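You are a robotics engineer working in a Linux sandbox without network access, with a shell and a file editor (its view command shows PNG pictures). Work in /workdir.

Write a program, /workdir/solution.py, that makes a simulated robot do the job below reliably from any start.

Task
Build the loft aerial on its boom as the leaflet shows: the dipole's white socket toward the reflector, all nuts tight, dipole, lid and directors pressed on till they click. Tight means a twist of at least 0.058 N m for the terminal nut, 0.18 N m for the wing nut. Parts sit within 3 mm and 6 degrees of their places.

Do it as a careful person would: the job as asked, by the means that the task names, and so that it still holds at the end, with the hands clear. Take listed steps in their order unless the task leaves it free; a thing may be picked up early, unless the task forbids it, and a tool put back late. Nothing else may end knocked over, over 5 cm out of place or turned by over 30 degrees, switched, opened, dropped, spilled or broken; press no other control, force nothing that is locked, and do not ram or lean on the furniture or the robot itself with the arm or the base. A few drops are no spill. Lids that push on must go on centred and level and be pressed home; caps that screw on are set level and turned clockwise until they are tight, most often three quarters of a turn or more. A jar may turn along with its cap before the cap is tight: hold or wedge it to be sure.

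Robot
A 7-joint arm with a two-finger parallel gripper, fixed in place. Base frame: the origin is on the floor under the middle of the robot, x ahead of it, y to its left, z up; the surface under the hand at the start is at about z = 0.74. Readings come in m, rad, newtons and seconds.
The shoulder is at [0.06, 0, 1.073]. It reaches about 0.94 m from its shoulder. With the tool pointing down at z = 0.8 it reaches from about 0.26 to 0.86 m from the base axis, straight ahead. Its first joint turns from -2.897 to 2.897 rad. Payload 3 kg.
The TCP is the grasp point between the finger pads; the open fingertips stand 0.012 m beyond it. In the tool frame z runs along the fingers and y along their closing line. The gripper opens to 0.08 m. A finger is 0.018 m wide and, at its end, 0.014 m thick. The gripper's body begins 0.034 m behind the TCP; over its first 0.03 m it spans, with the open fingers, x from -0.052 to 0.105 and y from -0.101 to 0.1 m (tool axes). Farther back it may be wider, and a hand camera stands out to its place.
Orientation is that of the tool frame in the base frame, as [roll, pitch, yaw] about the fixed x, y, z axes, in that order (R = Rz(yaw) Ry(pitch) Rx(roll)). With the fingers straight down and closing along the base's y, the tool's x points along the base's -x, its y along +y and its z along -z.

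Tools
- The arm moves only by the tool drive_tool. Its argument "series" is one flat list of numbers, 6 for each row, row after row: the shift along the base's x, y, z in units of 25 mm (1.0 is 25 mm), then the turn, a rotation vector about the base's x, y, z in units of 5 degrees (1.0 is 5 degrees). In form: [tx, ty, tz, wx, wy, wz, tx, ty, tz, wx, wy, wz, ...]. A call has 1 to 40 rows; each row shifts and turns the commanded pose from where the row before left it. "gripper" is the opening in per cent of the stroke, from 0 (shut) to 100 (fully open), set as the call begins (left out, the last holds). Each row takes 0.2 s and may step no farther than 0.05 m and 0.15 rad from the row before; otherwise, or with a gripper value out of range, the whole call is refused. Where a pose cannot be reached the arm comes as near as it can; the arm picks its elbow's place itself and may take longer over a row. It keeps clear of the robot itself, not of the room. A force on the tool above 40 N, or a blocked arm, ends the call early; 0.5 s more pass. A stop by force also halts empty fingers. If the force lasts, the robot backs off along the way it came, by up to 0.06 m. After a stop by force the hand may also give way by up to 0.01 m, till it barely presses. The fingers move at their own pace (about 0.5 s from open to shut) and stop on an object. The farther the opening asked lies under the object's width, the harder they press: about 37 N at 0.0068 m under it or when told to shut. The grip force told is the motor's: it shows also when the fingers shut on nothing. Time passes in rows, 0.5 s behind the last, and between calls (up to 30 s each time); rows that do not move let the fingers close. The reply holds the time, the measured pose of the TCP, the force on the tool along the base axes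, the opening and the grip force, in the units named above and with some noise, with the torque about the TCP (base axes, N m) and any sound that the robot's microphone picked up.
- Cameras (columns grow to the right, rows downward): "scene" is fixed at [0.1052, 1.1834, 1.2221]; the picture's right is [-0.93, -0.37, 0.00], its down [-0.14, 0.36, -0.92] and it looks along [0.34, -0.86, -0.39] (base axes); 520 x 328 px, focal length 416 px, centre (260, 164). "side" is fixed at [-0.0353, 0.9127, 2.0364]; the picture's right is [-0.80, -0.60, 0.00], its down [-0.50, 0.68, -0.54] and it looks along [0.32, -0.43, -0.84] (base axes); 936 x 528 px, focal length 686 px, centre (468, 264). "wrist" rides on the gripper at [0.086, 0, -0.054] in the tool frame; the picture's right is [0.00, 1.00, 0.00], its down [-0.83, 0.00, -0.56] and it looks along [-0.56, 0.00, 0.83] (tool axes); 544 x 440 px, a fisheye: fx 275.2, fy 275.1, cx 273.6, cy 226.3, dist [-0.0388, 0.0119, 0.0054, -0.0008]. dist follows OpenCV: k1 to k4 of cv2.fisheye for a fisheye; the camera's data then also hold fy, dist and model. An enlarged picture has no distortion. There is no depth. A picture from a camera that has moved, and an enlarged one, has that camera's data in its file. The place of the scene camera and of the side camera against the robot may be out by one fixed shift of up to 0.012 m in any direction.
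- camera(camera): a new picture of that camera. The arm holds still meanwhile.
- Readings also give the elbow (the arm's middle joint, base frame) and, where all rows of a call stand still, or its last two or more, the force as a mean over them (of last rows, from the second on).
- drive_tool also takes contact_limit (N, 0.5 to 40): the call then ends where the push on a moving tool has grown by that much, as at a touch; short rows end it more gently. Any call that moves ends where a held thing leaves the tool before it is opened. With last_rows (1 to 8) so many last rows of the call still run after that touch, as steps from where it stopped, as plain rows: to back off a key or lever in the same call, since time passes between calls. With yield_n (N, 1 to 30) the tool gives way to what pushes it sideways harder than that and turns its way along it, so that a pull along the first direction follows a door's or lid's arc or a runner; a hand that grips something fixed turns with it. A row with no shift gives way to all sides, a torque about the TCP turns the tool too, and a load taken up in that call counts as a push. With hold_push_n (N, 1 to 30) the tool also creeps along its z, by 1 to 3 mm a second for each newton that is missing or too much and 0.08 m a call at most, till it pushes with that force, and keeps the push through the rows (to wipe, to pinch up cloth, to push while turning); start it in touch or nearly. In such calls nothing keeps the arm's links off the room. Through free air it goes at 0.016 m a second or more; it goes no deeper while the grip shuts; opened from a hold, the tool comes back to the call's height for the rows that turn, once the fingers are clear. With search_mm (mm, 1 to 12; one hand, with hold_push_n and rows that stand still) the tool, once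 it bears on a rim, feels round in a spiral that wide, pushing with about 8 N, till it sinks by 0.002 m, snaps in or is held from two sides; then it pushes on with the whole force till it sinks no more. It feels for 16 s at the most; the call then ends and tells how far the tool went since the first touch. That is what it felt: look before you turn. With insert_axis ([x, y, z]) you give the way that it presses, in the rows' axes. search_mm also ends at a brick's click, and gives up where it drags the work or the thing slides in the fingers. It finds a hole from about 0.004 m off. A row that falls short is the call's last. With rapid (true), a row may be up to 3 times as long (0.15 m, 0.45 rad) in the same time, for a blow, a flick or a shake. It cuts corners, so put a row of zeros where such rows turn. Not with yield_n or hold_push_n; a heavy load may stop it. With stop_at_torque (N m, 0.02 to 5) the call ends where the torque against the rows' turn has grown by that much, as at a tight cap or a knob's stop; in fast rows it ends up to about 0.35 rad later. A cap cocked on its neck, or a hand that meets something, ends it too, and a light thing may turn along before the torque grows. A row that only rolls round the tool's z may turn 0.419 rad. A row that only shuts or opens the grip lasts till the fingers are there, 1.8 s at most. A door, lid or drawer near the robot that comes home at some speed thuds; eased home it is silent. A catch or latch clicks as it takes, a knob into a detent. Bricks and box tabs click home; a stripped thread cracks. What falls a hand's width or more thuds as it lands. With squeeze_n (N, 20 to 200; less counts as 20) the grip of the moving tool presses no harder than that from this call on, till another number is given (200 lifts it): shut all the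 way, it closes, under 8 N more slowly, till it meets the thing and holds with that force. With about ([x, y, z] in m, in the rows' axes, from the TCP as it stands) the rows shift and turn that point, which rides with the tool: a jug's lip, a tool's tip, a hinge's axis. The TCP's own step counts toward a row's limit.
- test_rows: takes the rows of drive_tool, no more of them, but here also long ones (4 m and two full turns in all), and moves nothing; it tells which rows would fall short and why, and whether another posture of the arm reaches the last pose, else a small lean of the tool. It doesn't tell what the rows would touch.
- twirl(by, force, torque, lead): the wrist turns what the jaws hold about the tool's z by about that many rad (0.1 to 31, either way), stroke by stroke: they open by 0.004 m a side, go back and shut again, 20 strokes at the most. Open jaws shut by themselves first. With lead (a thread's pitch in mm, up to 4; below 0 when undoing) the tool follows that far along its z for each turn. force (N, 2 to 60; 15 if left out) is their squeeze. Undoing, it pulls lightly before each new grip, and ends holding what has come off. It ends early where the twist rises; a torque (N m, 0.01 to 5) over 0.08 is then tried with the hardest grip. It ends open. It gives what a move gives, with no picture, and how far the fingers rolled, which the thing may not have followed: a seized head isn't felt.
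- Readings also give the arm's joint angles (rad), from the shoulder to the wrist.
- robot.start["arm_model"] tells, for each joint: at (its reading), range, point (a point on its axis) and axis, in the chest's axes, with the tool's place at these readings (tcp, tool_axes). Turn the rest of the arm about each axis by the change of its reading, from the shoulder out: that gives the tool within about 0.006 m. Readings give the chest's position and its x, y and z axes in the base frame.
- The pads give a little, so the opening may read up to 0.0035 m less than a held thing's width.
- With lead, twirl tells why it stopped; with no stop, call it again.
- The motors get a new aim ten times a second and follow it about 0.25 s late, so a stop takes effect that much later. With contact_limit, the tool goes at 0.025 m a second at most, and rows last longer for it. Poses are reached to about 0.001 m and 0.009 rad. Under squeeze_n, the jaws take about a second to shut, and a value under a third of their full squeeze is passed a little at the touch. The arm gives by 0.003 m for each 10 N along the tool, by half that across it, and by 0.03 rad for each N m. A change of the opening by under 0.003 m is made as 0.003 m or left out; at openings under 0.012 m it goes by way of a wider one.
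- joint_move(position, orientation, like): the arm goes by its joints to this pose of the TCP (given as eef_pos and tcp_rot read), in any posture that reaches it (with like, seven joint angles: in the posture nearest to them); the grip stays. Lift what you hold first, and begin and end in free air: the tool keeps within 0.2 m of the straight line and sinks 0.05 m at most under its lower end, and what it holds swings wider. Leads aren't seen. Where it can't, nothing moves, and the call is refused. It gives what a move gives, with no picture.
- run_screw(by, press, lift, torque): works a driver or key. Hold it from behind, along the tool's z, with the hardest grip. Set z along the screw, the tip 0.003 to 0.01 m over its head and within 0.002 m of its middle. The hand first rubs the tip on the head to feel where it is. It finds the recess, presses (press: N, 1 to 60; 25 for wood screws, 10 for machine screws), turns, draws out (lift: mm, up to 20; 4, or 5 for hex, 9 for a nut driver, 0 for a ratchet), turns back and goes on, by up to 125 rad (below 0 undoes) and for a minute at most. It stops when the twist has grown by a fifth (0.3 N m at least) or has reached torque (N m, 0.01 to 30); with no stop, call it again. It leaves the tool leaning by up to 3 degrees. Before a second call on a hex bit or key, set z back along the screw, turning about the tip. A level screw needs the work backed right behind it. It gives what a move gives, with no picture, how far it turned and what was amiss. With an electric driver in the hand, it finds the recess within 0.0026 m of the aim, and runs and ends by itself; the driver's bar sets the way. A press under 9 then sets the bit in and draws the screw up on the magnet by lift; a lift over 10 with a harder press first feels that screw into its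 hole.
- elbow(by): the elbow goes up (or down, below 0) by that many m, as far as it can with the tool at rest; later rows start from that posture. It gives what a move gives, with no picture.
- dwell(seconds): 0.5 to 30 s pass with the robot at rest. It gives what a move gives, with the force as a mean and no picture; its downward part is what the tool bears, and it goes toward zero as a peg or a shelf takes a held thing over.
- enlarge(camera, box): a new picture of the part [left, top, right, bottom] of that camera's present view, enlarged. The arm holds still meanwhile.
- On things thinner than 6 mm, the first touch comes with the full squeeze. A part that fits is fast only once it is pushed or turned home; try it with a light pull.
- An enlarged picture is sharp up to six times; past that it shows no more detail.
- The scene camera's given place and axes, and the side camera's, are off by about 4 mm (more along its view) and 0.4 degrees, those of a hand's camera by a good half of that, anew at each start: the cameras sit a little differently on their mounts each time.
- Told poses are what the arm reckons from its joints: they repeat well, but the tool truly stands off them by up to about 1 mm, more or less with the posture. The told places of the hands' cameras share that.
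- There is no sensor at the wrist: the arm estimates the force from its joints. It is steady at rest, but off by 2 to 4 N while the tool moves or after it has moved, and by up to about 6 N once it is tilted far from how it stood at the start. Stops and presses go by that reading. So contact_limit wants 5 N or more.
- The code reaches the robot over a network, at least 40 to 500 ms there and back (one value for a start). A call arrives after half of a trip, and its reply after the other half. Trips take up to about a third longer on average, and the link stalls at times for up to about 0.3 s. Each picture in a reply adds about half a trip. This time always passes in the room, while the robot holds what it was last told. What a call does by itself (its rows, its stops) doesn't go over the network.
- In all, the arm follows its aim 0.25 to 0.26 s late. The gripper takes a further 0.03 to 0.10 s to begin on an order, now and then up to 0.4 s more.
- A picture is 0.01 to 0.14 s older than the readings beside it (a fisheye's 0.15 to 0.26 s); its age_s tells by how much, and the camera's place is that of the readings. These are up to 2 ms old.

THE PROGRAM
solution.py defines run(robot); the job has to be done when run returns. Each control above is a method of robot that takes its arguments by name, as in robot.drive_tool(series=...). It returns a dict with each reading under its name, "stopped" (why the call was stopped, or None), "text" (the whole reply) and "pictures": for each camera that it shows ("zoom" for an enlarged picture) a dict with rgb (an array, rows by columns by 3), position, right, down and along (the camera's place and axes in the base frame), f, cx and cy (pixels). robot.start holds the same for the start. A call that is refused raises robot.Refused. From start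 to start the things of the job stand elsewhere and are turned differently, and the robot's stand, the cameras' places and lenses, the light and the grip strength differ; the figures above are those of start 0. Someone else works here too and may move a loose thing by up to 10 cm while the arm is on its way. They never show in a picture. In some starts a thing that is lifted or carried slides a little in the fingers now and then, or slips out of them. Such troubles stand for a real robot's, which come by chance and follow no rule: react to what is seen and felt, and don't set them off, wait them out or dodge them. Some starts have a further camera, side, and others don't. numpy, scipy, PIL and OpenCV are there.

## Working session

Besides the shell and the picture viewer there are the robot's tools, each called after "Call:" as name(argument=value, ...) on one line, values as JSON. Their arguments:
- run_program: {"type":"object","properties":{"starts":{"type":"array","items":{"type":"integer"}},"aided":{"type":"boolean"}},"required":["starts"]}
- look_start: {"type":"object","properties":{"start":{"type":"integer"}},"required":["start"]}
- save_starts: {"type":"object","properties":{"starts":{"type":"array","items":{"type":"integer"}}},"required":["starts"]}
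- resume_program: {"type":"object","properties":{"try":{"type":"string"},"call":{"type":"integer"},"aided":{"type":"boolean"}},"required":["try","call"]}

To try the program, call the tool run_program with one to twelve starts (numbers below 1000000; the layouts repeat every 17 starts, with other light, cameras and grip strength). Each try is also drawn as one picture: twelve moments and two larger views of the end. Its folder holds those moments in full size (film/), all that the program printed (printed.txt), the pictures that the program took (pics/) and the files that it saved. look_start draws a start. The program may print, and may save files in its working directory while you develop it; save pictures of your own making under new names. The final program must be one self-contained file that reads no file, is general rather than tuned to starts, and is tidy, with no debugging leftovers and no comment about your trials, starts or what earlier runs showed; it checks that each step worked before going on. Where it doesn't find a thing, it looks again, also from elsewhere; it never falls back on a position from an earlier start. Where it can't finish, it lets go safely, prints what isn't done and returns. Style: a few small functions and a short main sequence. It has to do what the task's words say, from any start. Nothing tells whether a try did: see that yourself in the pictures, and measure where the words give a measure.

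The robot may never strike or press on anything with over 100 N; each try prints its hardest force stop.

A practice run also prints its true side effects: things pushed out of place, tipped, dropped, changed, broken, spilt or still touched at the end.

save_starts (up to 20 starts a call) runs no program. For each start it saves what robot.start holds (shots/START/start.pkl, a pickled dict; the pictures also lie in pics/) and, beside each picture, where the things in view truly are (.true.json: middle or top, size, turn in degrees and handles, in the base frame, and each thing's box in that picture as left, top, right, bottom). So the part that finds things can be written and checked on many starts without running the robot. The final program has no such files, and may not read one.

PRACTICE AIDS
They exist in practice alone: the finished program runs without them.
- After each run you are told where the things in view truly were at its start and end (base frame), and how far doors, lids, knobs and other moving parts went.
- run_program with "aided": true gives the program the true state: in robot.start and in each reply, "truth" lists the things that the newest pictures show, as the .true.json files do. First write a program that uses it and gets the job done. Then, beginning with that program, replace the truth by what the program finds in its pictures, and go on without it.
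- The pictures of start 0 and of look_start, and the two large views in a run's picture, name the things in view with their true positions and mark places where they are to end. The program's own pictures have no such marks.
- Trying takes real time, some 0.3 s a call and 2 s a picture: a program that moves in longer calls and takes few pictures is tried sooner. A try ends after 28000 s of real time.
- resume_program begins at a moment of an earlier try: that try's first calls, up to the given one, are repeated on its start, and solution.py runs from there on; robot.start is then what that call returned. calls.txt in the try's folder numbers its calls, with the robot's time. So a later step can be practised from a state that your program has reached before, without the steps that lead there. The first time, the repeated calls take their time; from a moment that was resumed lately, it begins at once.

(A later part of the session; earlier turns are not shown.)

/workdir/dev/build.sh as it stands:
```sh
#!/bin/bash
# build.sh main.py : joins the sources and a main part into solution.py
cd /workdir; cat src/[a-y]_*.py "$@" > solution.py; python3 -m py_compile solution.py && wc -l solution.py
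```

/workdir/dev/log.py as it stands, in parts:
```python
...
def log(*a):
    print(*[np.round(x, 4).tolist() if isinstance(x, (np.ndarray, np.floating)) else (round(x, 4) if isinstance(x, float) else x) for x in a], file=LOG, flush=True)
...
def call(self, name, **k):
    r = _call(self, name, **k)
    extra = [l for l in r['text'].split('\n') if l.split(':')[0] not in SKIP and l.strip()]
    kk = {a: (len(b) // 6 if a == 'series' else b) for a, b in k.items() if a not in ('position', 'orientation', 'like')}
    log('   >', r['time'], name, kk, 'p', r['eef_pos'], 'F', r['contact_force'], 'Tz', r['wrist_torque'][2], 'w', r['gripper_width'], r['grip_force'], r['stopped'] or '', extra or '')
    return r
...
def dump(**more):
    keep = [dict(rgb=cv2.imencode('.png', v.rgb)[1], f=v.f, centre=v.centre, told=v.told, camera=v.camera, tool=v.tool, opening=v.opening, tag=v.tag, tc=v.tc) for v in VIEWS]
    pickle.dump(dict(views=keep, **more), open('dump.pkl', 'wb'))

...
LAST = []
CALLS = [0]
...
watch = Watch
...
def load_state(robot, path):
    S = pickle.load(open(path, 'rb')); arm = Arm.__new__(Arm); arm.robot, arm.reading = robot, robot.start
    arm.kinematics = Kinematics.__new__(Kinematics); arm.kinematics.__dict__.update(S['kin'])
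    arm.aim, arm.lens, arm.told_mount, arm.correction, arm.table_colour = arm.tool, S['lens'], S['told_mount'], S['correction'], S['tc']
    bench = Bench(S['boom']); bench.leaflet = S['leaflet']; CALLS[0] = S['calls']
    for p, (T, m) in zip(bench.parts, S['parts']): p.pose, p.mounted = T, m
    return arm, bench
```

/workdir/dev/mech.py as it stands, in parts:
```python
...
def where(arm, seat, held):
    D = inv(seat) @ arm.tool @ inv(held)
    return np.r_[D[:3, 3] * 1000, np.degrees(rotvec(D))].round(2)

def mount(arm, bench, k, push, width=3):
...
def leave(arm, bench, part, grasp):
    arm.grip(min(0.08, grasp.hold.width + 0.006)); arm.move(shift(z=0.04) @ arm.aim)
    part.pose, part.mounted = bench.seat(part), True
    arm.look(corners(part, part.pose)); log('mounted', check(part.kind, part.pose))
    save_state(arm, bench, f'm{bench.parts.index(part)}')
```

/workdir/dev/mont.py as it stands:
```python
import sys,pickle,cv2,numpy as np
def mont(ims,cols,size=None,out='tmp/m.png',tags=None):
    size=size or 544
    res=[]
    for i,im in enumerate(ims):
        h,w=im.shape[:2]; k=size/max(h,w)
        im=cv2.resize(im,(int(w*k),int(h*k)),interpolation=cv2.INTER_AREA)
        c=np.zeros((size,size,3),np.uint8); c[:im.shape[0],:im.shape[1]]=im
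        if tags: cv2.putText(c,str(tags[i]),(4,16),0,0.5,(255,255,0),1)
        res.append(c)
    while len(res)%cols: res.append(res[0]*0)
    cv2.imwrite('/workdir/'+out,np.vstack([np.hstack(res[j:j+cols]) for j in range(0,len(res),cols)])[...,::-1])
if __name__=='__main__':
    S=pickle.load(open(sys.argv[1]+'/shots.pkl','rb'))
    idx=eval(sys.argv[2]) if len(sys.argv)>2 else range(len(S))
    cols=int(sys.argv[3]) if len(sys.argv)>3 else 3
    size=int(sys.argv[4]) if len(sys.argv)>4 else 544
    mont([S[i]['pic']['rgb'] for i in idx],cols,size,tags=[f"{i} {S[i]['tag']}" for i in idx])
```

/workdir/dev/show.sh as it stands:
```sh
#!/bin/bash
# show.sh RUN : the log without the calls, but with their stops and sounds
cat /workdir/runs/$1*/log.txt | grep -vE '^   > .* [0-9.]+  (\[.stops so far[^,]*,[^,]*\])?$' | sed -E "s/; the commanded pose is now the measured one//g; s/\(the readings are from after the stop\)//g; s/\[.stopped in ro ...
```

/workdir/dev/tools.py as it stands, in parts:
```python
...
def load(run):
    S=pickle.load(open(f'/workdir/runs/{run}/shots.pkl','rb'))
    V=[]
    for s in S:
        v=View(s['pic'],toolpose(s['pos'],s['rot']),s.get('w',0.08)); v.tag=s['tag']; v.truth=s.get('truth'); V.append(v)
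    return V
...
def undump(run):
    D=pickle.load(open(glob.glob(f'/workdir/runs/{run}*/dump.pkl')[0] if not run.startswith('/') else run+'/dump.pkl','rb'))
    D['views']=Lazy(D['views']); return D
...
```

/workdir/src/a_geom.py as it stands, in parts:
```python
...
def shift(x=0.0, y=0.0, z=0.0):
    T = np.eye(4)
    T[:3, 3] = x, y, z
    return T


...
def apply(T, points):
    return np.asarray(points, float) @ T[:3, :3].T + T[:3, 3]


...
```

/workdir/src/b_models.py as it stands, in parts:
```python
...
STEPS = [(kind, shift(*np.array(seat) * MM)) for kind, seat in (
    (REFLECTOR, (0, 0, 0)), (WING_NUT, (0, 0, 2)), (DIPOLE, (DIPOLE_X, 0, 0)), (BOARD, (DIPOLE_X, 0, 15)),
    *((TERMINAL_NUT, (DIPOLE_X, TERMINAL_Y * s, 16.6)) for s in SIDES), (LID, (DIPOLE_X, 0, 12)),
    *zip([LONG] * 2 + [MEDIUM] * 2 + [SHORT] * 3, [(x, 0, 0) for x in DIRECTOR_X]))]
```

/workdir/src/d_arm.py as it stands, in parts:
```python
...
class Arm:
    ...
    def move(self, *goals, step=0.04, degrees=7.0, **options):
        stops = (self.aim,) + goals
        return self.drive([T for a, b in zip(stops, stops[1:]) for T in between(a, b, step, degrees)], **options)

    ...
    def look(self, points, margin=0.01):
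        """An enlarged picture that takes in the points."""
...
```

```bash
cd /workdir && dev/show.sh 022 400; python3 - <<'E'
exec(open('/workdir/dev/tools.py').read())
D=undump('022'); 
mont([v.rgb for v in D['views'][:]],5,380,tags=range(99))
E
```

```text
locate dipole q 0.6947000026702881 sight 0.8629999756813049 share 0.9591 moved 1.6506 z 1.0 [true d [0.4, -0.9, 0.4] tilt 0 yaw 86.0 vs 86.7]
standoff 0.861 [0.7027, 0.0382, 0.0053] 0.2847 [true d [1.1, -0.9, 0.4] tilt 0 yaw 86.0 vs 86.4]
gripped 69.7 69.6 [-0.238, -0.3898, -0.0859]
in hand dipole 0.956 [-0.5574, -0.0584, -0.5646] [-0.0148, -0.1375, 0.0358] [true d [0.2, -0.7, 1.3] tilt 0 yaw -45.0 vs -45.3]
target 0.968 [-0.7525, -0.4092, -0.0597] hover 0.024 view 2
STATE hover2 calls 208 views 3
at [0.26, 0.17, 21.43, -0.13, -0.03, -0.14]
   > 464.7 drive_tool {'series': 5, 'hold_push_n': 25, 'search_mm': 3} p [0.2363, 0.5696, 0.8304] F [1.3, 0.8, 1.8] Tz 0.07 w 0.0697 32.1 stopped in row 5: it sank and bears again, or is held from two sides ['the tool went since the first touch: [-0.0018, 0.0013, -0.0048]', 'heard: snap', 'stopped in row 5: it sank and bears again, or is held from two sides']
in [-2.07, 0.15, 0.63, 0.27, -0.09, 0.27]
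[true d [-1.0, 0.8, 0.9] tilt 0 yaw -45.0 vs -44.9]
mounted [true d [1.1, -0.3, 0.4] tilt 0 yaw -45.0 vs -45.1]
STATE m2 calls 213 views 5
locate matching board q 0.9412999749183655 sight 0.9995999932289124 share 1.0 moved 0.3227 z 1.0 [true d [1.2, 0.8, 0.2] tilt 0 yaw -43.0 vs 137.4]
PREP matching board hold 0 twist -17.5631 lean -50.0 -50.0
standoff 0.6608 [0.4445, 0.0688, -0.0182] 0.1405 [true d [1.7, 0.9, 0.2] tilt 0 yaw -43.0 vs 137.6]
gripped 14.5 14.0 [0.4497, 0.5084, 0.4059]
down [-0.177, -0.3526, 0.7059]
locate matching board q 0.9534000158309937 sight 0.9995999932289124 share 1.0 moved 1.7536 z 1.0 [true d [1.2, 0.0, 0.2] tilt 0 yaw -57.0 vs 122.9]
standoff 0.7332 [-0.764, -1.1098, 0.0285] 0.1609 [true d [0.4, -1.1, 0.2] tilt 0 yaw -57.0 vs 122.7]
gripped 13.1 14.0 [-0.0493, -0.4311, 0.4176]
in hand matching board 0.9939 [-1.765, 0.1212, -0.5508] [-0.009, 0.0072, 0.0528] [true d [1.2, 0.5, 0.6] tilt 1 yaw 135.0 vs -44.9]
target 0.8994 [-0.2562, 0.0351, 0.5796] hover 0.016 view 9
STATE hover3 calls 251 views 10
at [0.06, -0.31, 12.7, -0.12, 0.29, 0.24]
   > 558.8 drive_tool {'series': 5, 'hold_push_n': 6, 'search_mm': 3} p [0.2378, 0.5681, 0.8518] F [-4.1, 6.6, -0.8] Tz -0.03 w 0.0131 31.8  ['the tool went since the first touch: [0.0009, 0.0001, 0.0003]']
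in [0.34, 0.99, 1.1, -0.3, 0.58, 0.12]
[true d [0.9, 1.1, 0.9] tilt 1 yaw 135.0 vs -45.0]
mounted [true d [1.1, 0.7, -0.8] tilt 0 yaw 135.0 vs -45.1]
STATE m3 calls 256 views 12
locate terminal nut q 0.8978000283241272 sight 0.9990000128746033 share 0.4561 moved 2.3729 z -0.0 [true d [0.9, 0.7, 0.1] tilt 90 yaw -96.0 vs -96.4]
PREP terminal nut hold 6 twist 0 lean -52.0 34.0
standoff 0.2444 [-1.5396, -0.9435, 0.001] 0.0902 [true d [-0.7, -0.2, 0.1] tilt 90 yaw -96.0 vs -96.5]
gripped 13.1 13.4 [0.0258, -0.1315, 0.3633]
down [-0.0844, 0.0224, 0.2326]
locate terminal nut q 0.718999981880188 sight 0.9984999895095825 share 0.3836 moved 2.2025 z 1.0 [true d [2.4, -1.3, 0.4] tilt 0 yaw -96.0 vs 10.1]
standoff 0.2756 [-0.3987, 0.2668, -0.0067] 0.56 [true d [2.0, -1.0, 0.4] tilt 0 yaw -96.0 vs 10.7]
gripped 12.9 13.4 [-0.1492, -0.1125, -0.4864]
in hand terminal nut 0.5161 [-1.111, 0.0288, -0.2789] [-0.0082, -0.0334, 0.004] [true d [1.3, -1.3, -0.0] tilt 0 yaw -153.0 vs -45.5]
target 0.8848 [-0.1982, -0.5411, 0.719] hover 0.014 view 16
STATE hover4 calls 297 views 17
at [0.12, 0.28, 11.15, -0.06, -0.03, -0.32]
   > 651.8 drive_tool {'series': 5, 'hold_push_n': 6, 'search_mm': 3} p [0.225, 0.5557, 0.8673] F [0.1, 0.0, 1.1] Tz 0.25 w 0.0124 31.9 stopped in row 5: it sank and bears again, or is held from two sides ['the tool went since the first touch: [-0.0007, 0.0004, -0.0003]', 'stopped in row 5: it sank and bears again, or is held from two sides']
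in [-0.76, 0.29, 5.65, 0.3, 0.36, -1.12]
[true d [0.2, -0.6, 1.4] tilt 0 yaw -168.0 vs -46.2]
```

View /workdir/tmp/m.png

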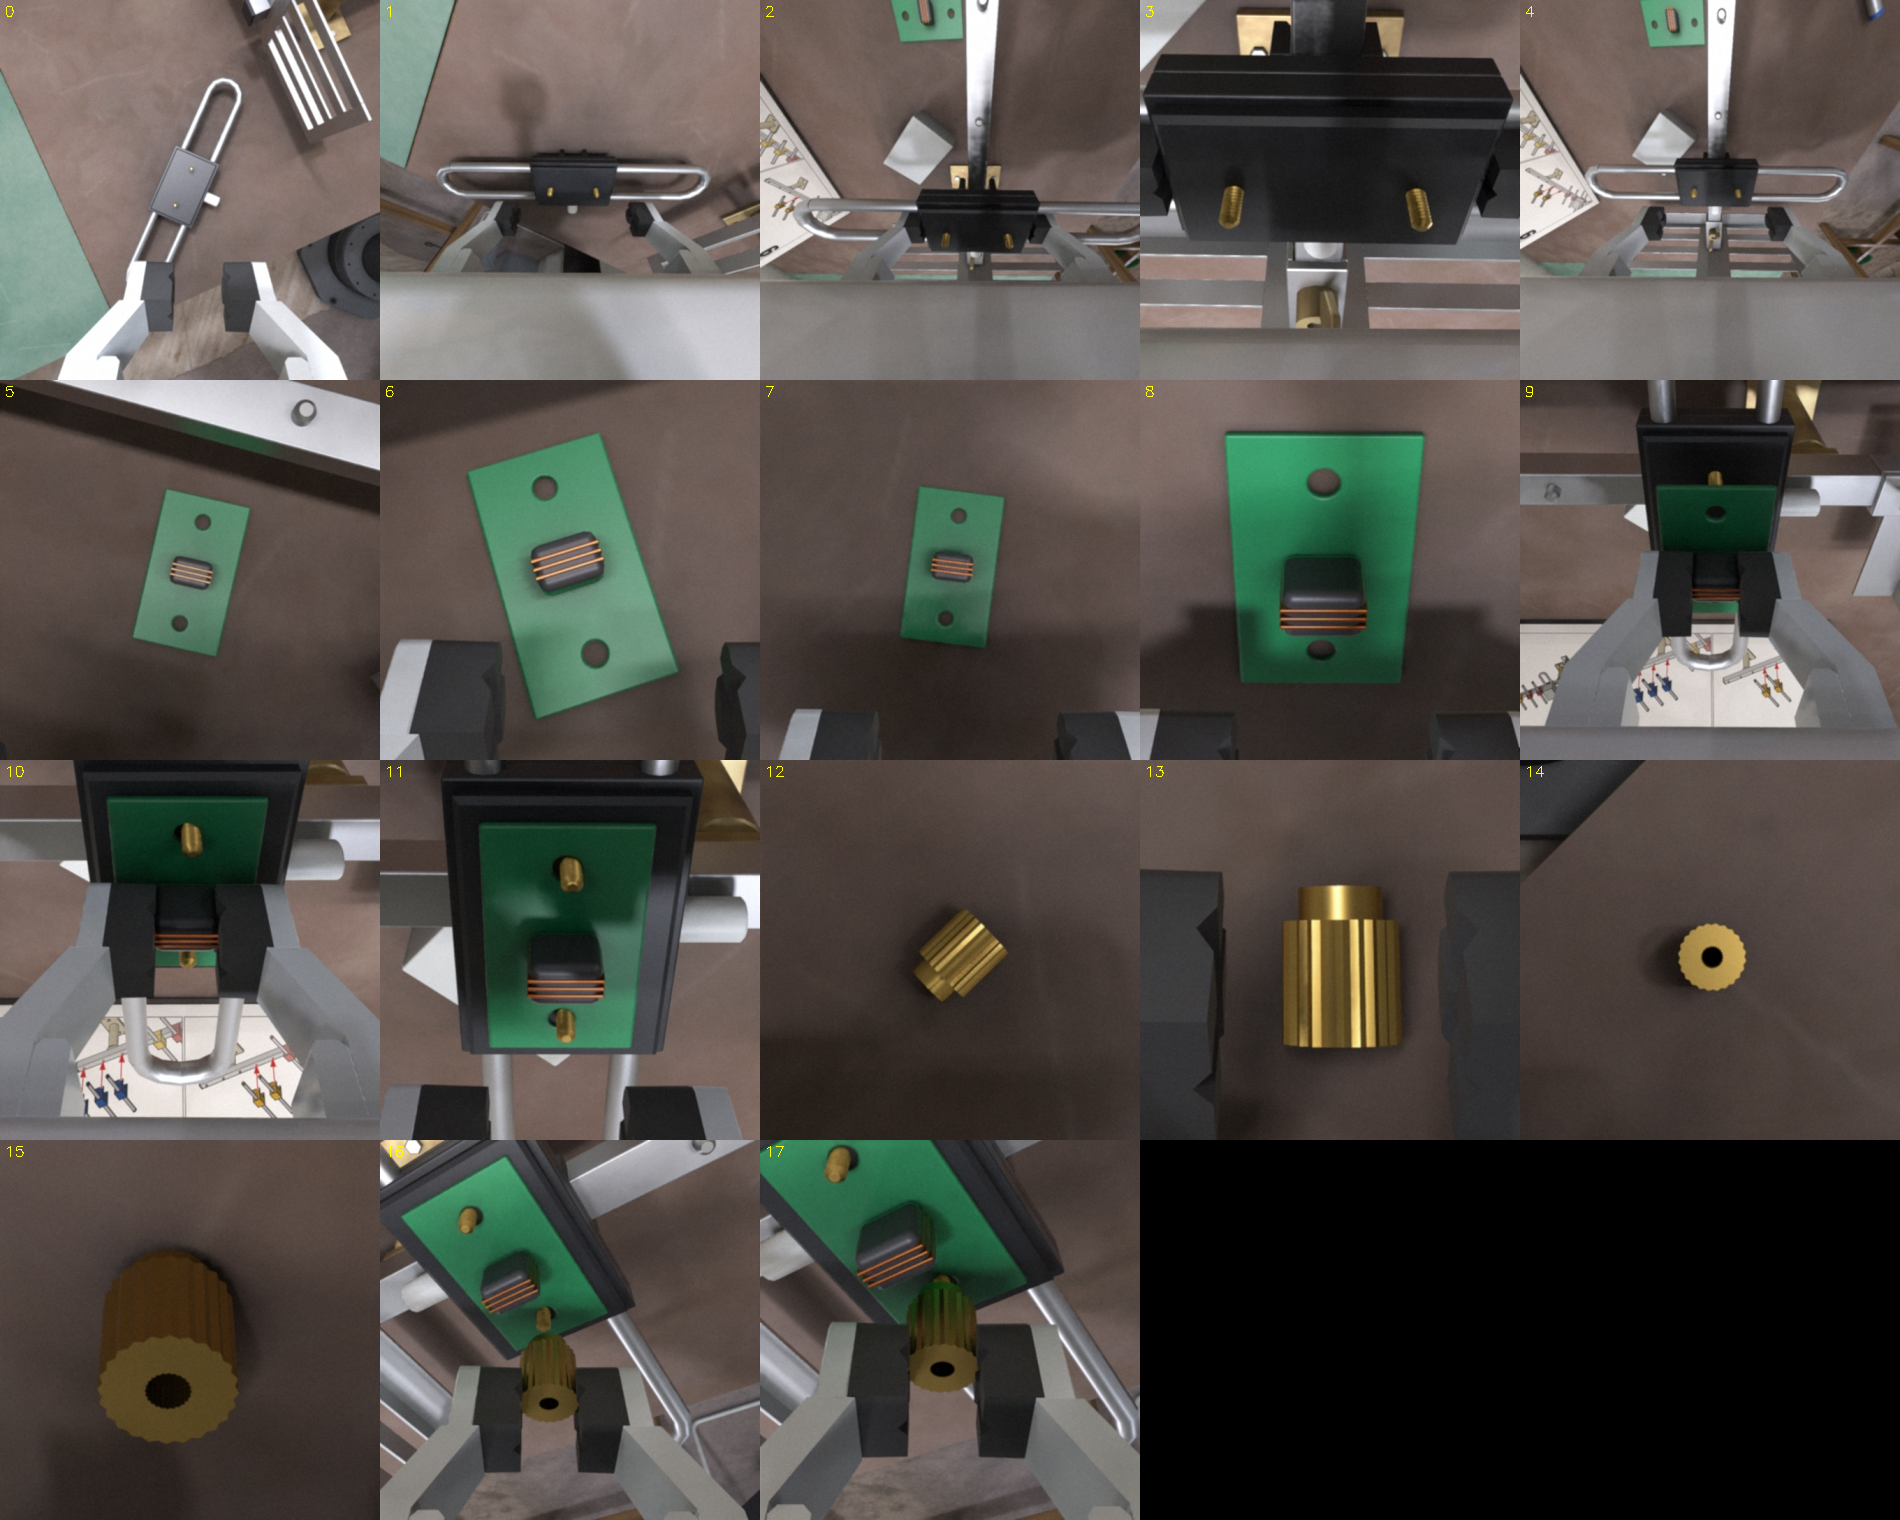

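```bash
cd /workdir && tail -2 runs/022*/calls.txt && cat > dev/e8.py <<'E'
def run(robot):
    robot = watch(robot)
    try:
        arm, bench = load_state(robot, '/workdir/runs/022_start222/state_hover4.pkl')
        held, seat, h, w = pickle.load(open('/workdir/runs/022_start222/hover4.pkl', 'rb'))
        CALLS[0] = 299
        def nut():
            arm.look(apply(seat, (0, 0, 0.01)), 0.025)
            return [(x['centre'], x['yaw']) for x in LAST if x['name'] == 'terminal nut'][0]
        log(arm.joints)
        for k in range(7):
            arm.call('twirl', by=12.0, force=15, torque=0.075, lead=0.7)
            log(where(arm, seat, held), nut(), arm.joints[6], CALLS[0])
            if 'twist' in arm.reading['text'] and k > 3: break
    except Exception:
        log(traceback.format_exc())
    dump()
E
dev/build.sh dev/log.py dev/mech.py dev/e8.py
```

```text
298 651.8 s drive_tool
299 652.0 s enlarge
1303 solution.py
```

Call:
resume_program(try="022_start222", call=299, aided=true)

```text
start 222: the program ran to its end; ended at 811 s after 10 calls; force stops 0; side effects: none; picture: runs/023_start222/film.png
truly, at the start (base frame, m): matching board middle [0.354, 0.51, 0.747], turned -43.0 degrees; reflector screen middle [0.107, 0.833, 0.785], turned 136.0 degrees; long director middle [0.54, 0.386, 0.75], turned 156.0 degrees; long director middle [0.695, 0.307, 0.754], turned 51.0 degrees; medium director middle [0.559, 0.245, 0.75], turned -46.0 degrees; medium director middle [0.702, 0.45, 0.75], turned -142.0 degrees; short director middle [0.468, 0.114, 0.754], turned 60.0 degrees; short director middle [0.63, 0.173, 0.75], turned 62.0 degrees; short director middle [0.296, 0.388, 0.75], turned -90.0 degrees; folded dipole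 middle [0.166, 0.715, 0.758], turned 126.0 degrees; terminal nut middle [0.378, 0.212, 0.747], turned -96.0 degrees; terminal nut middle [0.289, 0.267, 0.747], turned 10.0 degrees; junction lid middle [0.29, 0.61, 0.755], turned -176.0 degrees; wing nut middle [0.101, 0.451, 0.747], turned 52.0 degrees; aerial leaflet middle [0.524, 0.722, 0.873], turned -45.0 degrees
truly, at the end (base frame, m): matching board middle [0.237, 0.568, 0.843], turned 135.0 degrees; reflector screen middle [0.171, 0.636, 0.825], turned -45.0 degrees; long director middle [0.54, 0.386, 0.75], turned 156.0 degrees; long director middle [0.695, 0.307, 0.754], turned 51.0 degrees; medium director middle [0.559, 0.245, 0.75], turned -46.0 degrees; medium director middle [0.702, 0.45, 0.75], turned -142.0 degrees; short director middle [0.468, 0.114, 0.754], turned 60.0 degrees; short director middle [0.63, 0.173, 0.75], turned 62.0 degrees; short director middle [0.296, 0.388, 0.75], turned -90.0 degrees; folded dipole middle [0.232, 0.574, 0.826], turned -45.0 degrees; terminal nut middle [0.224, 0.556, 0.847], turned 170.0 degrees; terminal nut middle [0.289, 0.267, 0.747], turned 10.0 degrees; junction lid middle [0.29, 0.61, 0.755], turned -176.0 degrees; wing nut middle [0.18, 0.626, 0.832], turned 117.0 degrees; aerial leaflet middle [0.524, 0.722, 0.873], turned -45.0 degrees
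```

```bash
cd /workdir && cut -c1-500 runs/023*/log.txt
```

```text
[1.203, 0.391, 0.079, 2.119, -0.045, 0.627, -2.07]
   > 690.4 twirl {'by': 12.0, 'force': 15, 'torque': 0.075, 'lead': 0.7} p [0.2238, 0.5553, 0.8657] F [0.2, 0.4, -0.9] Tz 0.08 w 0.0216 0.1  ['fingers rolled: 12.008', 'strokes: 5']
[-1.26, 0.92, 4.06, -0.34, 0.29, -149.18] ([0.224, 0.556, 0.85], -134.0) 0.504 301
   > 737.4 twirl {'by': 12.0, 'force': 15, 'torque': 0.075, 'lead': 0.7} p [0.2236, 0.5551, 0.8648] F [0.3, 1.3, -0.1] Tz 0.03 w 0.0216 0.0  ['fingers rolled: 12.008', 'strokes: 6']
[-1.59, 0.32, 3.15, 0.0, 0.04, -117.66] ([0.224, 0.556, 0.848], -102.0) 0.002 303
   > 784.3 twirl {'by': 12.0, 'force': 15, 'torque': 0.075, 'lead': 0.7} p [0.2238, 0.5546, 0.8635] F [-0.1, 3.7, -1.6] Tz -0.08 w 0.0216 0.1  ['fingers rolled: 12.008', 'strokes: 6']
[-1.24, -0.38, 1.85, 0.13, -0.19, -85.75] ([0.224, 0.556, 0.847], -70.0) -0.485 305
   > 799.0 twirl {'by': 12.0, 'force': 15, 'torque': 0.075, 'lead': 0.7} p [0.2237, 0.5558, 0.8636] F [-0.7, 1.6, -0.1] Tz 0.01 w 0.0219 0.0 the twist at the wrist rose to the torque asked for ['fingers rolled: 1.536', 'strokes: 3', 'stopped: the twist at the wrist rose to the torque asked for']
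[-1.62, 1.18, 1.96, 0.48, 0.19, -137.32] ([0.224, 0.556, 0.847], 174.0) 0.374 307
   > 810.2 twirl {'by': 12.0, 'force': 15, 'torque': 0.075, 'lead': 0.7} p [0.2239, 0.556, 0.8635] F [0.1, -0.7, 0.2] Tz -0.03 w 0.0216 0.1 the twist at the wrist rose to the torque asked for ['fingers rolled: 0.017', 'strokes: 2', 'stopped: the twist at the wrist rose to the torque asked for']
[-1.59, 1.47, 1.86, 0.49, 0.19, -138.92] ([0.224, 0.556, 0.847], 170.0) 0.4 309
```

```bash
cd /workdir && sed -i 's/(BOARD, (DIPOLE_X, 0, 15))/(BOARD, (DIPOLE_X, 0, 16))/; s/TERMINAL_Y \* s, 16.6))/TERMINAL_Y * s, 17.6))/' src/b_models.py && cat > dev/e8.py <<'E'
def run(robot):
    robot = watch(robot)
    try:
        arm, bench = load_state(robot, '/workdir/runs/022_start222/state_hover4.pkl')
        held, seat, h, w = pickle.load(open('/workdir/runs/022_start222/hover4.pkl', 'rb'))
        CALLS[0] = 309
        def nut():
            arm.look(apply(seat, (0, 0, 0.01)), 0.025)
            return [(x['centre'], x['yaw']) for x in LAST if x['name'] == 'terminal nut'][0]
        for tq in (0.1, 0.13, 0.17, 0.22, 0.3, 0.4):
            arm.call('twirl', by=1.0, force=15, torque=tq, lead=0.7)
            log(tq, nut(), CALLS[0])
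            if 'crack' in arm.reading['text']: break
        arm.move(shift(z=0.04) @ arm.aim)
        bench.parts[3].pose = bench.seat(bench.parts[3])
        part = bench.parts[4]; part.pose, part.mounted = bench.seat(part), True
        part, grasp, held, seat = mount(arm, bench, 5, 6)
        for _ in range(3):
            arm.call('twirl', by=31, force=15, torque=0.08, lead=0.7)
            if arm.reading['stopped']: break
        log(where(arm, seat, held))
        leave(arm, bench, part, grasp)
        for k in (6, 7, 8):
            part, grasp, held, seat = mount(arm, bench, k, 25)
            leave(arm, bench, part, grasp)
    except Exception:
        log(traceback.format_exc())
    dump()
E
dev/build.sh dev/log.py dev/mech.py dev/e8.py
```

```text
1314 solution.py
```

Call:
resume_program(try="023_start222", call=309, aided=true)

```text
start 222: the program ran to its end; ended at 1104 s after 66 calls; force stops 0; side effects: none; picture: runs/024_start222/film.png
truly, at the start (base frame, m): matching board middle [0.354, 0.51, 0.747], turned -43.0 degrees; reflector screen middle [0.107, 0.833, 0.785], turned 136.0 degrees; long director middle [0.54, 0.386, 0.75], turned 156.0 degrees; long director middle [0.695, 0.307, 0.754], turned 51.0 degrees; medium director middle [0.559, 0.245, 0.75], turned -46.0 degrees; medium director middle [0.702, 0.45, 0.75], turned -142.0 degrees; short director middle [0.468, 0.114, 0.754], turned 60.0 degrees; short director middle [0.63, 0.173, 0.75], turned 62.0 degrees; short director middle [0.296, 0.388, 0.75], turned -90.0 degrees; folded dipole middle [0.166, 0.715, 0.758], turned 126.0 degrees; terminal nut middle [0.378, 0.212, 0.747], turned -96.0 degrees; terminal nut middle [0.289, 0.267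, 0.747], turned 10.0 degrees; junction lid middle [0.29, 0.61, 0.755], turned -176.0 degrees; wing nut middle [0.101, 0.451, 0.747], turned 52.0 degrees; aerial leaflet middle [0.524, 0.722, 0.873], turned -45.0 degrees
truly, at the end (base frame, m): matching board middle [0.237, 0.568, 0.843], turned 135.0 degrees; reflector screen middle [0.171, 0.636, 0.825], turned -45.0 degrees; long director middle [0.54, 0.386, 0.75], turned 156.0 degrees; long director middle [0.695, 0.307, 0.754], turned 51.0 degrees; medium director middle [0.559, 0.245, 0.75], turned -46.0 degrees; medium director middle [0.702, 0.45, 0.75], turned -142.0 degrees; short director middle [0.468, 0.114, 0.754], turned 60.0 degrees; short director middle [0.63, 0.173, 0.75], turned 62.0 degrees; short director middle [0.296, 0.388, 0.75], turned -90.0 degrees; folded dipole middle [0.232, 0.574, 0.826], turned -45.0 degrees; terminal nut middle [0.224, 0.556, 0.847], turned 163.0 degrees; terminal nut middle [0.25, 0.583, 0.847], turned -37.0 degrees; junction lid middle [0.29, 0.61, 0.755], turned -176.0 degrees; wing nut middle [0.18, 0.626, 0.832], turned 117.0 degrees; aerial leaflet middle [0.524, 0.722, 0.873], turned -45.0 degrees
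```

```bash
cd /workdir && dev/show.sh 024 420 | sed -E "s/, 'stopped[^']*'//"; python3 - <<'E'
exec(open('/workdir/dev/tools.py').read())
D=undump('024'); 
mont([v.rgb for v in D['views'][6:]],7,270,tags=range(6,99))
E
```

```text
   > 821.1 twirl {'by': 1.0, 'force': 15, 'torque': 0.1, 'lead': 0.7} p [0.224, 0.5559, 0.8637] F [0.4, 0.2, -0.1] Tz 0.11 w 0.0216 0.0 the twist at the wrist rose to the torque asked for ['fingers rolled: 0.035', 'strokes: 2']
0.1 ([0.224, 0.556, 0.847], 169.0) 311
   > 829.4 twirl {'by': 1.0, 'force': 15, 'torque': 0.13, 'lead': 0.7} p [0.2239, 0.5556, 0.8637] F [-0.2, 0.3, -1.1] Tz 0.17 w 0.0209 0.0  ['fingers rolled: 0.995', 'strokes: 1']
0.13 ([0.224, 0.556, 0.847], 166.0) 313
   > 843.6 twirl {'by': 1.0, 'force': 15, 'torque': 0.17, 'lead': 0.7} p [0.2229, 0.5557, 0.8637] F [-0.6, 1.3, -0.6] Tz 0.05 w 0.0221 0.0  ['fingers rolled: 0.995', 'strokes: 2']
0.17 ([0.224, 0.556, 0.847], 165.0) 315
   > 857.5 twirl {'by': 1.0, 'force': 15, 'torque': 0.22, 'lead': 0.7} p [0.224, 0.5553, 0.8641] F [-0.7, 1.9, -0.3] Tz 0.0 w 0.0219 0.1  ['fingers rolled: 0.995', 'strokes: 2']
0.22 ([0.224, 0.556, 0.847], 164.0) 317
   > 864.9 twirl {'by': 1.0, 'force': 15, 'torque': 0.3, 'lead': 0.7} p [0.2239, 0.555, 0.864] F [0.1, 1.1, -0.6] Tz -0.01 w 0.0216 0.1  ['fingers rolled: 0.995', 'strokes: 1']
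0.3 ([0.224, 0.556, 0.847], 163.0) 319
   > 877.5 twirl {'by': 1.0, 'force': 15, 'torque': 0.4, 'lead': 0.7} p [0.2245, 0.5547, 0.8642] F [-0.4, 2.0, -1.7] Tz 0.12 w 0.0216 0.0  ['fingers rolled: 0.995', 'strokes: 1']
0.4 ([0.224, 0.556, 0.847], 163.0) 321
locate terminal nut q 0.9024999737739563 sight 0.9990000128746033 share 0.437 moved 0.3976 z -0.0 [true d [0.2, -0.5, 0.1] tilt 90 yaw 10.0 vs 8.7]
PREP terminal nut hold 6 twist 0 lean 34.0 -48.0
standoff 0.304 [0.4142, 0.0473, 0.0016] 0.6149 [true d [0.7, -0.5, 0.1] tilt 90 yaw 10.0 vs 9.3]
gripped 12.9 13.4 [-0.4197, -0.0168, -0.1283]
   > 915.0 drive_tool {'series': 3, 'contact_limit': 6} p [0.3322, 0.2576, 0.757] F [0.3, 2.5, 1.0] Tz -0.26 w 0.0129 32.3 stopped in row 3: the force on the tool changed by as much as was asked; the commanded pose now lies on the row's line, as far along as the tool got 
down [-0.1192, -0.2082, 1.1959]
locate terminal nut q 0.8090000152587891 sight 0.9984999895095825 share 0.3467 moved 3.0263 z 1.0 [true d [0.7, 1.2, 0.4] tilt 0 yaw 37.0 vs 12.3]
standoff 0.2087 [1.2274, -1.201, -0.0005] 1.5145 [true d [2.0, -0.0, 0.4] tilt 0 yaw 37.0 vs 10.8]
gripped 12.4 13.4 [0.2416, 0.3104, 0.3136]
in hand terminal nut 0.4154 [-0.9595, 0.2594, -0.2351] [-0.1234, -0.0456, -0.0126] [true d [1.5, -0.8, 0.3] tilt 0 yaw -21.0 vs -45.0]
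target 0.7743 [-0.2435, -0.2372, 0.3205] hover 0.014 view 10
STATE hover5 calls 365 views 11
at [0.01, -0.25, 10.51, 0.2, 0.21, 0.14]
   > 961.6 drive_tool {'series': 5, 'hold_push_n': 6, 'search_mm': 3} p [0.2521, 0.5829, 0.8682] F [0.4, 2.7, 2.6] Tz 0.07 w 0.0124 32.1 stopped in row 5: it sank and bears again, or is held from two sides ['the tool went since the first touch: [-0.0001, 0.0, 0.0]']
in [-1.18, 0.18, 5.91, 0.38, 0.18, -0.09]
[true d [0.6, -0.3, 2.2] tilt 0 yaw -21.0 vs -45.2]
   > 1021.8 twirl {'by': 31, 'force': 15, 'torque': 0.08, 'lead': 0.7} p [0.2505, 0.5824, 0.8662] F [-0.1, 1.9, -0.8] Tz 0.04 w 0.0216 0.0  ['fingers rolled: 20.071', 'strokes: 7']
   > 1094.8 twirl {'by': 31, 'force': 15, 'torque': 0.08, 'lead': 0.7} p [0.2505, 0.583, 0.865] F [0.2, 1.9, -0.5] Tz 0.09 w 0.0209 0.0 the twist at the wrist rose to the torque asked for ['fingers rolled: 17.575', 'strokes: 8']
[-1.62, 1.98, 2.73, 0.4, 0.67, -136.8]
mounted [true d [1.6, -0.9, -0.0] tilt 0 yaw -37.0 vs -45.1]
STATE m5 calls 372 views 13
locate lid q 0.9605000019073486 sight 0.7128999829292297 share 1.0 moved 1.758 z 1.0 [true d [1.3, -1.3, 0.4] tilt 0 yaw -176.0 vs 3.9]
Traceback (most recent call last):
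  File "solution.py", line 1310, in run
    part, grasp, held, seat = mount(arm, bench, k, 25)
                              ~~~~~^^^^^^^^^^^^^^^^^^^
  File "solution.py", line 1273, in mount
    grasp, target, seat = fetch(arm, bench, part)
                          ~~~~~^^^^^^^^^^^^^^^^^^
  File "solution.py", line 1232, in fetch
    if not plan: prepare(arm, bench, part, seen); continue
                 ~~~~~~~^^^^^^^^^^^^^^^^^^^^^^^^
  File "solution.py", line 1223, in prepare
    grasp, source, target, settled = plan_preparation(arm.kinematics, bench, part)
    ^^^^^^^^^^^^^^^^^^^^^^^^^^^^^^
TypeError: cannot unpack non-iterable NoneType object
```

```bash
cd /workdir && cat > dev/e8.py <<'E'
def run(robot):
    robot = watch(robot)
    try:
        arm, bench = load_state(robot, '/workdir/runs/024_start222/state_m5.pkl')
        for k in (7, 8, 9):
            part, grasp, held, seat = mount(arm, bench, k, 25)
            leave(arm, bench, part, grasp)
    except Exception:
        log(traceback.format_exc())
    dump()
E
dev/build.sh dev/log.py dev/mech.py dev/e8.py
```

```text
1296 solution.py
```

Call:
resume_program(try="024_start222", call=372, aided=true)

```text
start 222: the program ran to its end; ended at 1258 s after 67 calls; force stops 0; side effects: ae director0 is still touched; picture: runs/025_start222/film.png
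truly, at the start (base frame, m): matching board middle [0.354, 0.51, 0.747], turned -43.0 degrees; reflector screen middle [0.107, 0.833, 0.785], turned 136.0 degrees; long director middle [0.54, 0.386, 0.75], turned 156.0 degrees; long director middle [0.695, 0.307, 0.754], turned 51.0 degrees; medium director middle [0.559, 0.245, 0.75], turned -46.0 degrees; medium director middle [0.702, 0.45, 0.75], turned -142.0 degrees; short director middle [0.468, 0.114, 0.754], turned 60.0 degrees; short director middle [0.63, 0.173, 0.75], turned 62.0 degrees; short director middle [0.296, 0.388, 0.75], turned -90.0 degrees; folded dipole middle [0.166, 0.715, 0.758], turned 126.0 degrees; terminal nut middle [0.378, 0.212, 0.747], turned -96.0 degrees; terminal nut middle [0.289, 0.267, 0.747], turned 10.0 degrees; junction lid middle [0.29, 0.61, 0.755], turned -176.0 degrees; wing nut middle [0.101, 0.451, 0.747], turned 52.0 degrees; aerial leaflet middle [0.524, 0.722, 0.873], turned -45.0 degrees
truly, at the end (base frame, m): matching board middle [0.237, 0.568, 0.843], turned 135.0 degrees; reflector screen middle [0.171, 0.636, 0.825], turned -45.0 degrees; long director middle [0.539, 0.384, 0.751], turned 68.0 degrees; long director middle [0.279, 0.527, 0.823], turned -45.0 degrees; medium director middle [0.559, 0.245, 0.75], turned -46.0 degrees; medium director middle [0.702, 0.45, 0.75], turned -142.0 degrees; short director middle [0.468, 0.114, 0.754], turned 60.0 degrees; short director middle [0.63, 0.173, 0.75], turned 62.0 degrees; short director middle [0.296, 0.388, 0.75], turned -90.0 degrees; folded dipole middle [0.232, 0.574, 0.826], turned -45.0 degrees; terminal nut middle [0.224, 0.556, 0.847], turned 163.0 degrees; terminal nut middle [0.25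, 0.583, 0.847], turned -37.0 degrees; junction lid middle [0.29, 0.61, 0.755], turned -176.0 degrees; wing nut middle [0.18, 0.626, 0.832], turned 117.0 degrees; aerial leaflet middle [0.524, 0.722, 0.873], turned -45.0 degrees
```

```bash
cd /workdir && dev/show.sh 025 420 | sed -E "s/, 'stopped[^']*'//"; python3 - <<'E'
exec(open('/workdir/dev/tools.py').read())
D=undump('025'); 
mont([v.rgb for v in D['views'][:]],6,310,tags=range(0,99))
E
```

```text
locate red director q 0.30970001220703125 sight 0.9983999729156494 share 1.0 moved 2.7805 z 1.0 [true d [0.8, -0.7, 0.7] tilt 0 yaw 51.0 vs 51.6]
standoff 0.8065 [-1.2326, 1.1251, 0.0047] 0.2874 [true d [-0.5, 0.4, 0.7] tilt 0 yaw 51.0 vs 51.9]
gripped 19.6 19.8 [-0.2283, -0.2938, -0.2861]
in hand red director 0.8925 [-0.9, 0.293, -0.5594] [-0.0233, -0.0476, 0.133] [true d [0.7, 0.1, 1.7] tilt 0 yaw -45.0 vs -45.0]
target 0.8543 [-0.4811, 1.0148, 0.4485] hover 0.024 view 2
STATE hover7 calls 390 views 3
at [0.2, -0.26, 21.01, -0.01, 0.26, 0.12]
   > 1146.8 drive_tool {'series': 5, 'hold_push_n': 25, 'search_mm': 3} p [0.2797, 0.5268, 0.8332] F [0.6, 2.1, -1.1] Tz 0.0 w 0.0196 32.2 stopped in row 5: it sank and bears again, or is held from two sides ['the tool went since the first touch: [0.0, -0.0004, -0.001]', 'heard: snap']
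in [0.01, 0.39, 0.21, 0.05, 0.15, 0.24]
[true d [1.3, 0.4, 0.4] tilt 0 yaw -45.0 vs -44.9]
mounted [true d [1.5, -0.9, -0.3] tilt 0 yaw -45.0 vs -45.1]
STATE m7 calls 395 views 5
locate red director q 0.3547999858856201 sight 0.932699978351593 share 0.9878 moved 1.0981 z 0.0 [true d [1.2, -1.0, 0.3] tilt 90 yaw 156.0 vs 156.2]
PREP red director hold 6 twist 0 lean 0.0 0.0
standoff 0.9342 [-0.2901, -0.6131, 0.0216] 0.6848 [true d [1.0, -1.6, 0.3] tilt 90 yaw 156.0 vs 155.6]
   > 1184.7 drive_tool {'series': 3, 'contact_limit': 8} p [0.5648, 0.4309, 0.7636] F [-0.5, 1.1, 2.1] Tz 0.01 w 0.0205 0.0 stopped in row 3: the force on the tool changed by as much as was asked; the commanded pose now lies on the row's line, as far along as the tool got 
TAKE FAILED
locate red director q 0.3068000078201294 sight 0.9983000159263611 share 1.0 moved 1.7558 z 0.0 [true d [0.1, -0.1, 0.3] tilt 90 yaw 156.0 vs 156.8]
PREP red director hold 6 twist 0 lean 0.0 0.0
standoff 0.6561 [0.2788, -2.3767, 0.0056] 1.1878 [true d [0.4, -2.4, 0.3] tilt 90 yaw 156.0 vs 155.7]
   > 1203.2 drive_tool {'series': 3, 'contact_limit': 8} p [0.565, 0.4305, 0.7635] F [-0.5, 0.4, 2.3] Tz 0.25 w 0.0205 0.5 stopped in row 3: the force on the tool changed by as much as was asked; the commanded pose now lies on the row's line, as far along as the tool got 
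TAKE FAILED
locate red director q 0.3474000096321106 sight 0.9930999875068665 share 0.988 moved 2.0412 z 0.0 [true d [0.5, 0.6, 0.3] tilt 90 yaw 157.0 vs 157.0]
PREP red director hold 6 twist 0 lean 0.0 0.0
standoff 0.7321 [0.0259, -2.0271, 0.0094] 0.6424 [true d [0.5, -1.4, 0.3] tilt 90 yaw 157.0 vs 156.4]
   > 1221.5 drive_tool {'series': 3, 'contact_limit': 8} p [0.5644, 0.4305, 0.7633] F [-1.0, 1.2, 2.7] Tz 0.04 w 0.0205 0.4 stopped in row 2: the force on the tool changed by as much as was asked; the commanded pose now lies on the row's line, as far along as the tool got 
TAKE FAILED
locate red director q 0.3314000070095062 sight 0.9914000034332275 share 0.988 moved 1.5928 z 0.0 [true d [0.0, 0.2, 0.3] tilt 90 yaw 157.0 vs 157.1]
PREP red director hold 6 twist 0 lean 0.0 0.0
standoff 0.5973 [0.2658, -2.6091, 0.0051] 0.6683 [true d [0.3, -2.4, 0.3] tilt 90 yaw 157.0 vs 156.5]
   > 1239.6 drive_tool {'series': 3, 'contact_limit': 8} p [0.5642, 0.4295, 0.7634] F [1.7, 2.2, 1.0] Tz 0.0 w 0.0205 0.8 stopped in row 2: the force on the tool changed by as much as was asked; the commanded pose now lies on the row's line, as far along as the tool got 
TAKE FAILED
locate red director q 0.3296000063419342 sight 0.9918000102043152 share 0.9884 moved 2.0991 z 0.0 [true d [0.7, 0.6, 0.3] tilt 90 yaw 157.0 vs 157.4]
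PREP red director hold 6 twist 0 lean 0.0 0.0
standoff 0.5885 [0.5317, -2.1544, 0.0099] 0.7292 [true d [1.2, -1.6, 0.3] tilt 90 yaw 157.0 vs 156.7]
   > 1258.0 drive_tool {'series': 3, 'contact_limit': 8} p [0.5639, 0.4298, 0.7631] F [0.3, 2.2, 0.8] Tz 0.25 w 0.0205 0.2 stopped in row 3: the force on the tool changed by as much as was asked; the commanded pose now lies on the row's line, as far along as the tool got 
TAKE FAILED
Traceback (most recent call last):
  File "solution.py", line 1292, in run
    part, grasp, held, seat = mount(arm, bench, k, 25)
                              ~~~~~^^^^^^^^^^^^^^^^^^^
  File "solution.py", line 1273, in mount
    grasp, target, seat = fetch(arm, bench, part)
    ^^^^^^^^^^^^^^^^^^^
TypeError: cannot unpack non-iterable NoneType object
```

```bash
cd /workdir && python3 - <<'E'
exec(open('/workdir/dev/tools.py').read())
D=undump('025'); 
mont([D['views'][i].rgb for i in (0,1,2,4,5,6,8,10)],4,470,tags=(0,1,2,4,5,6,8,10))
E
```

```text
(no output)
```

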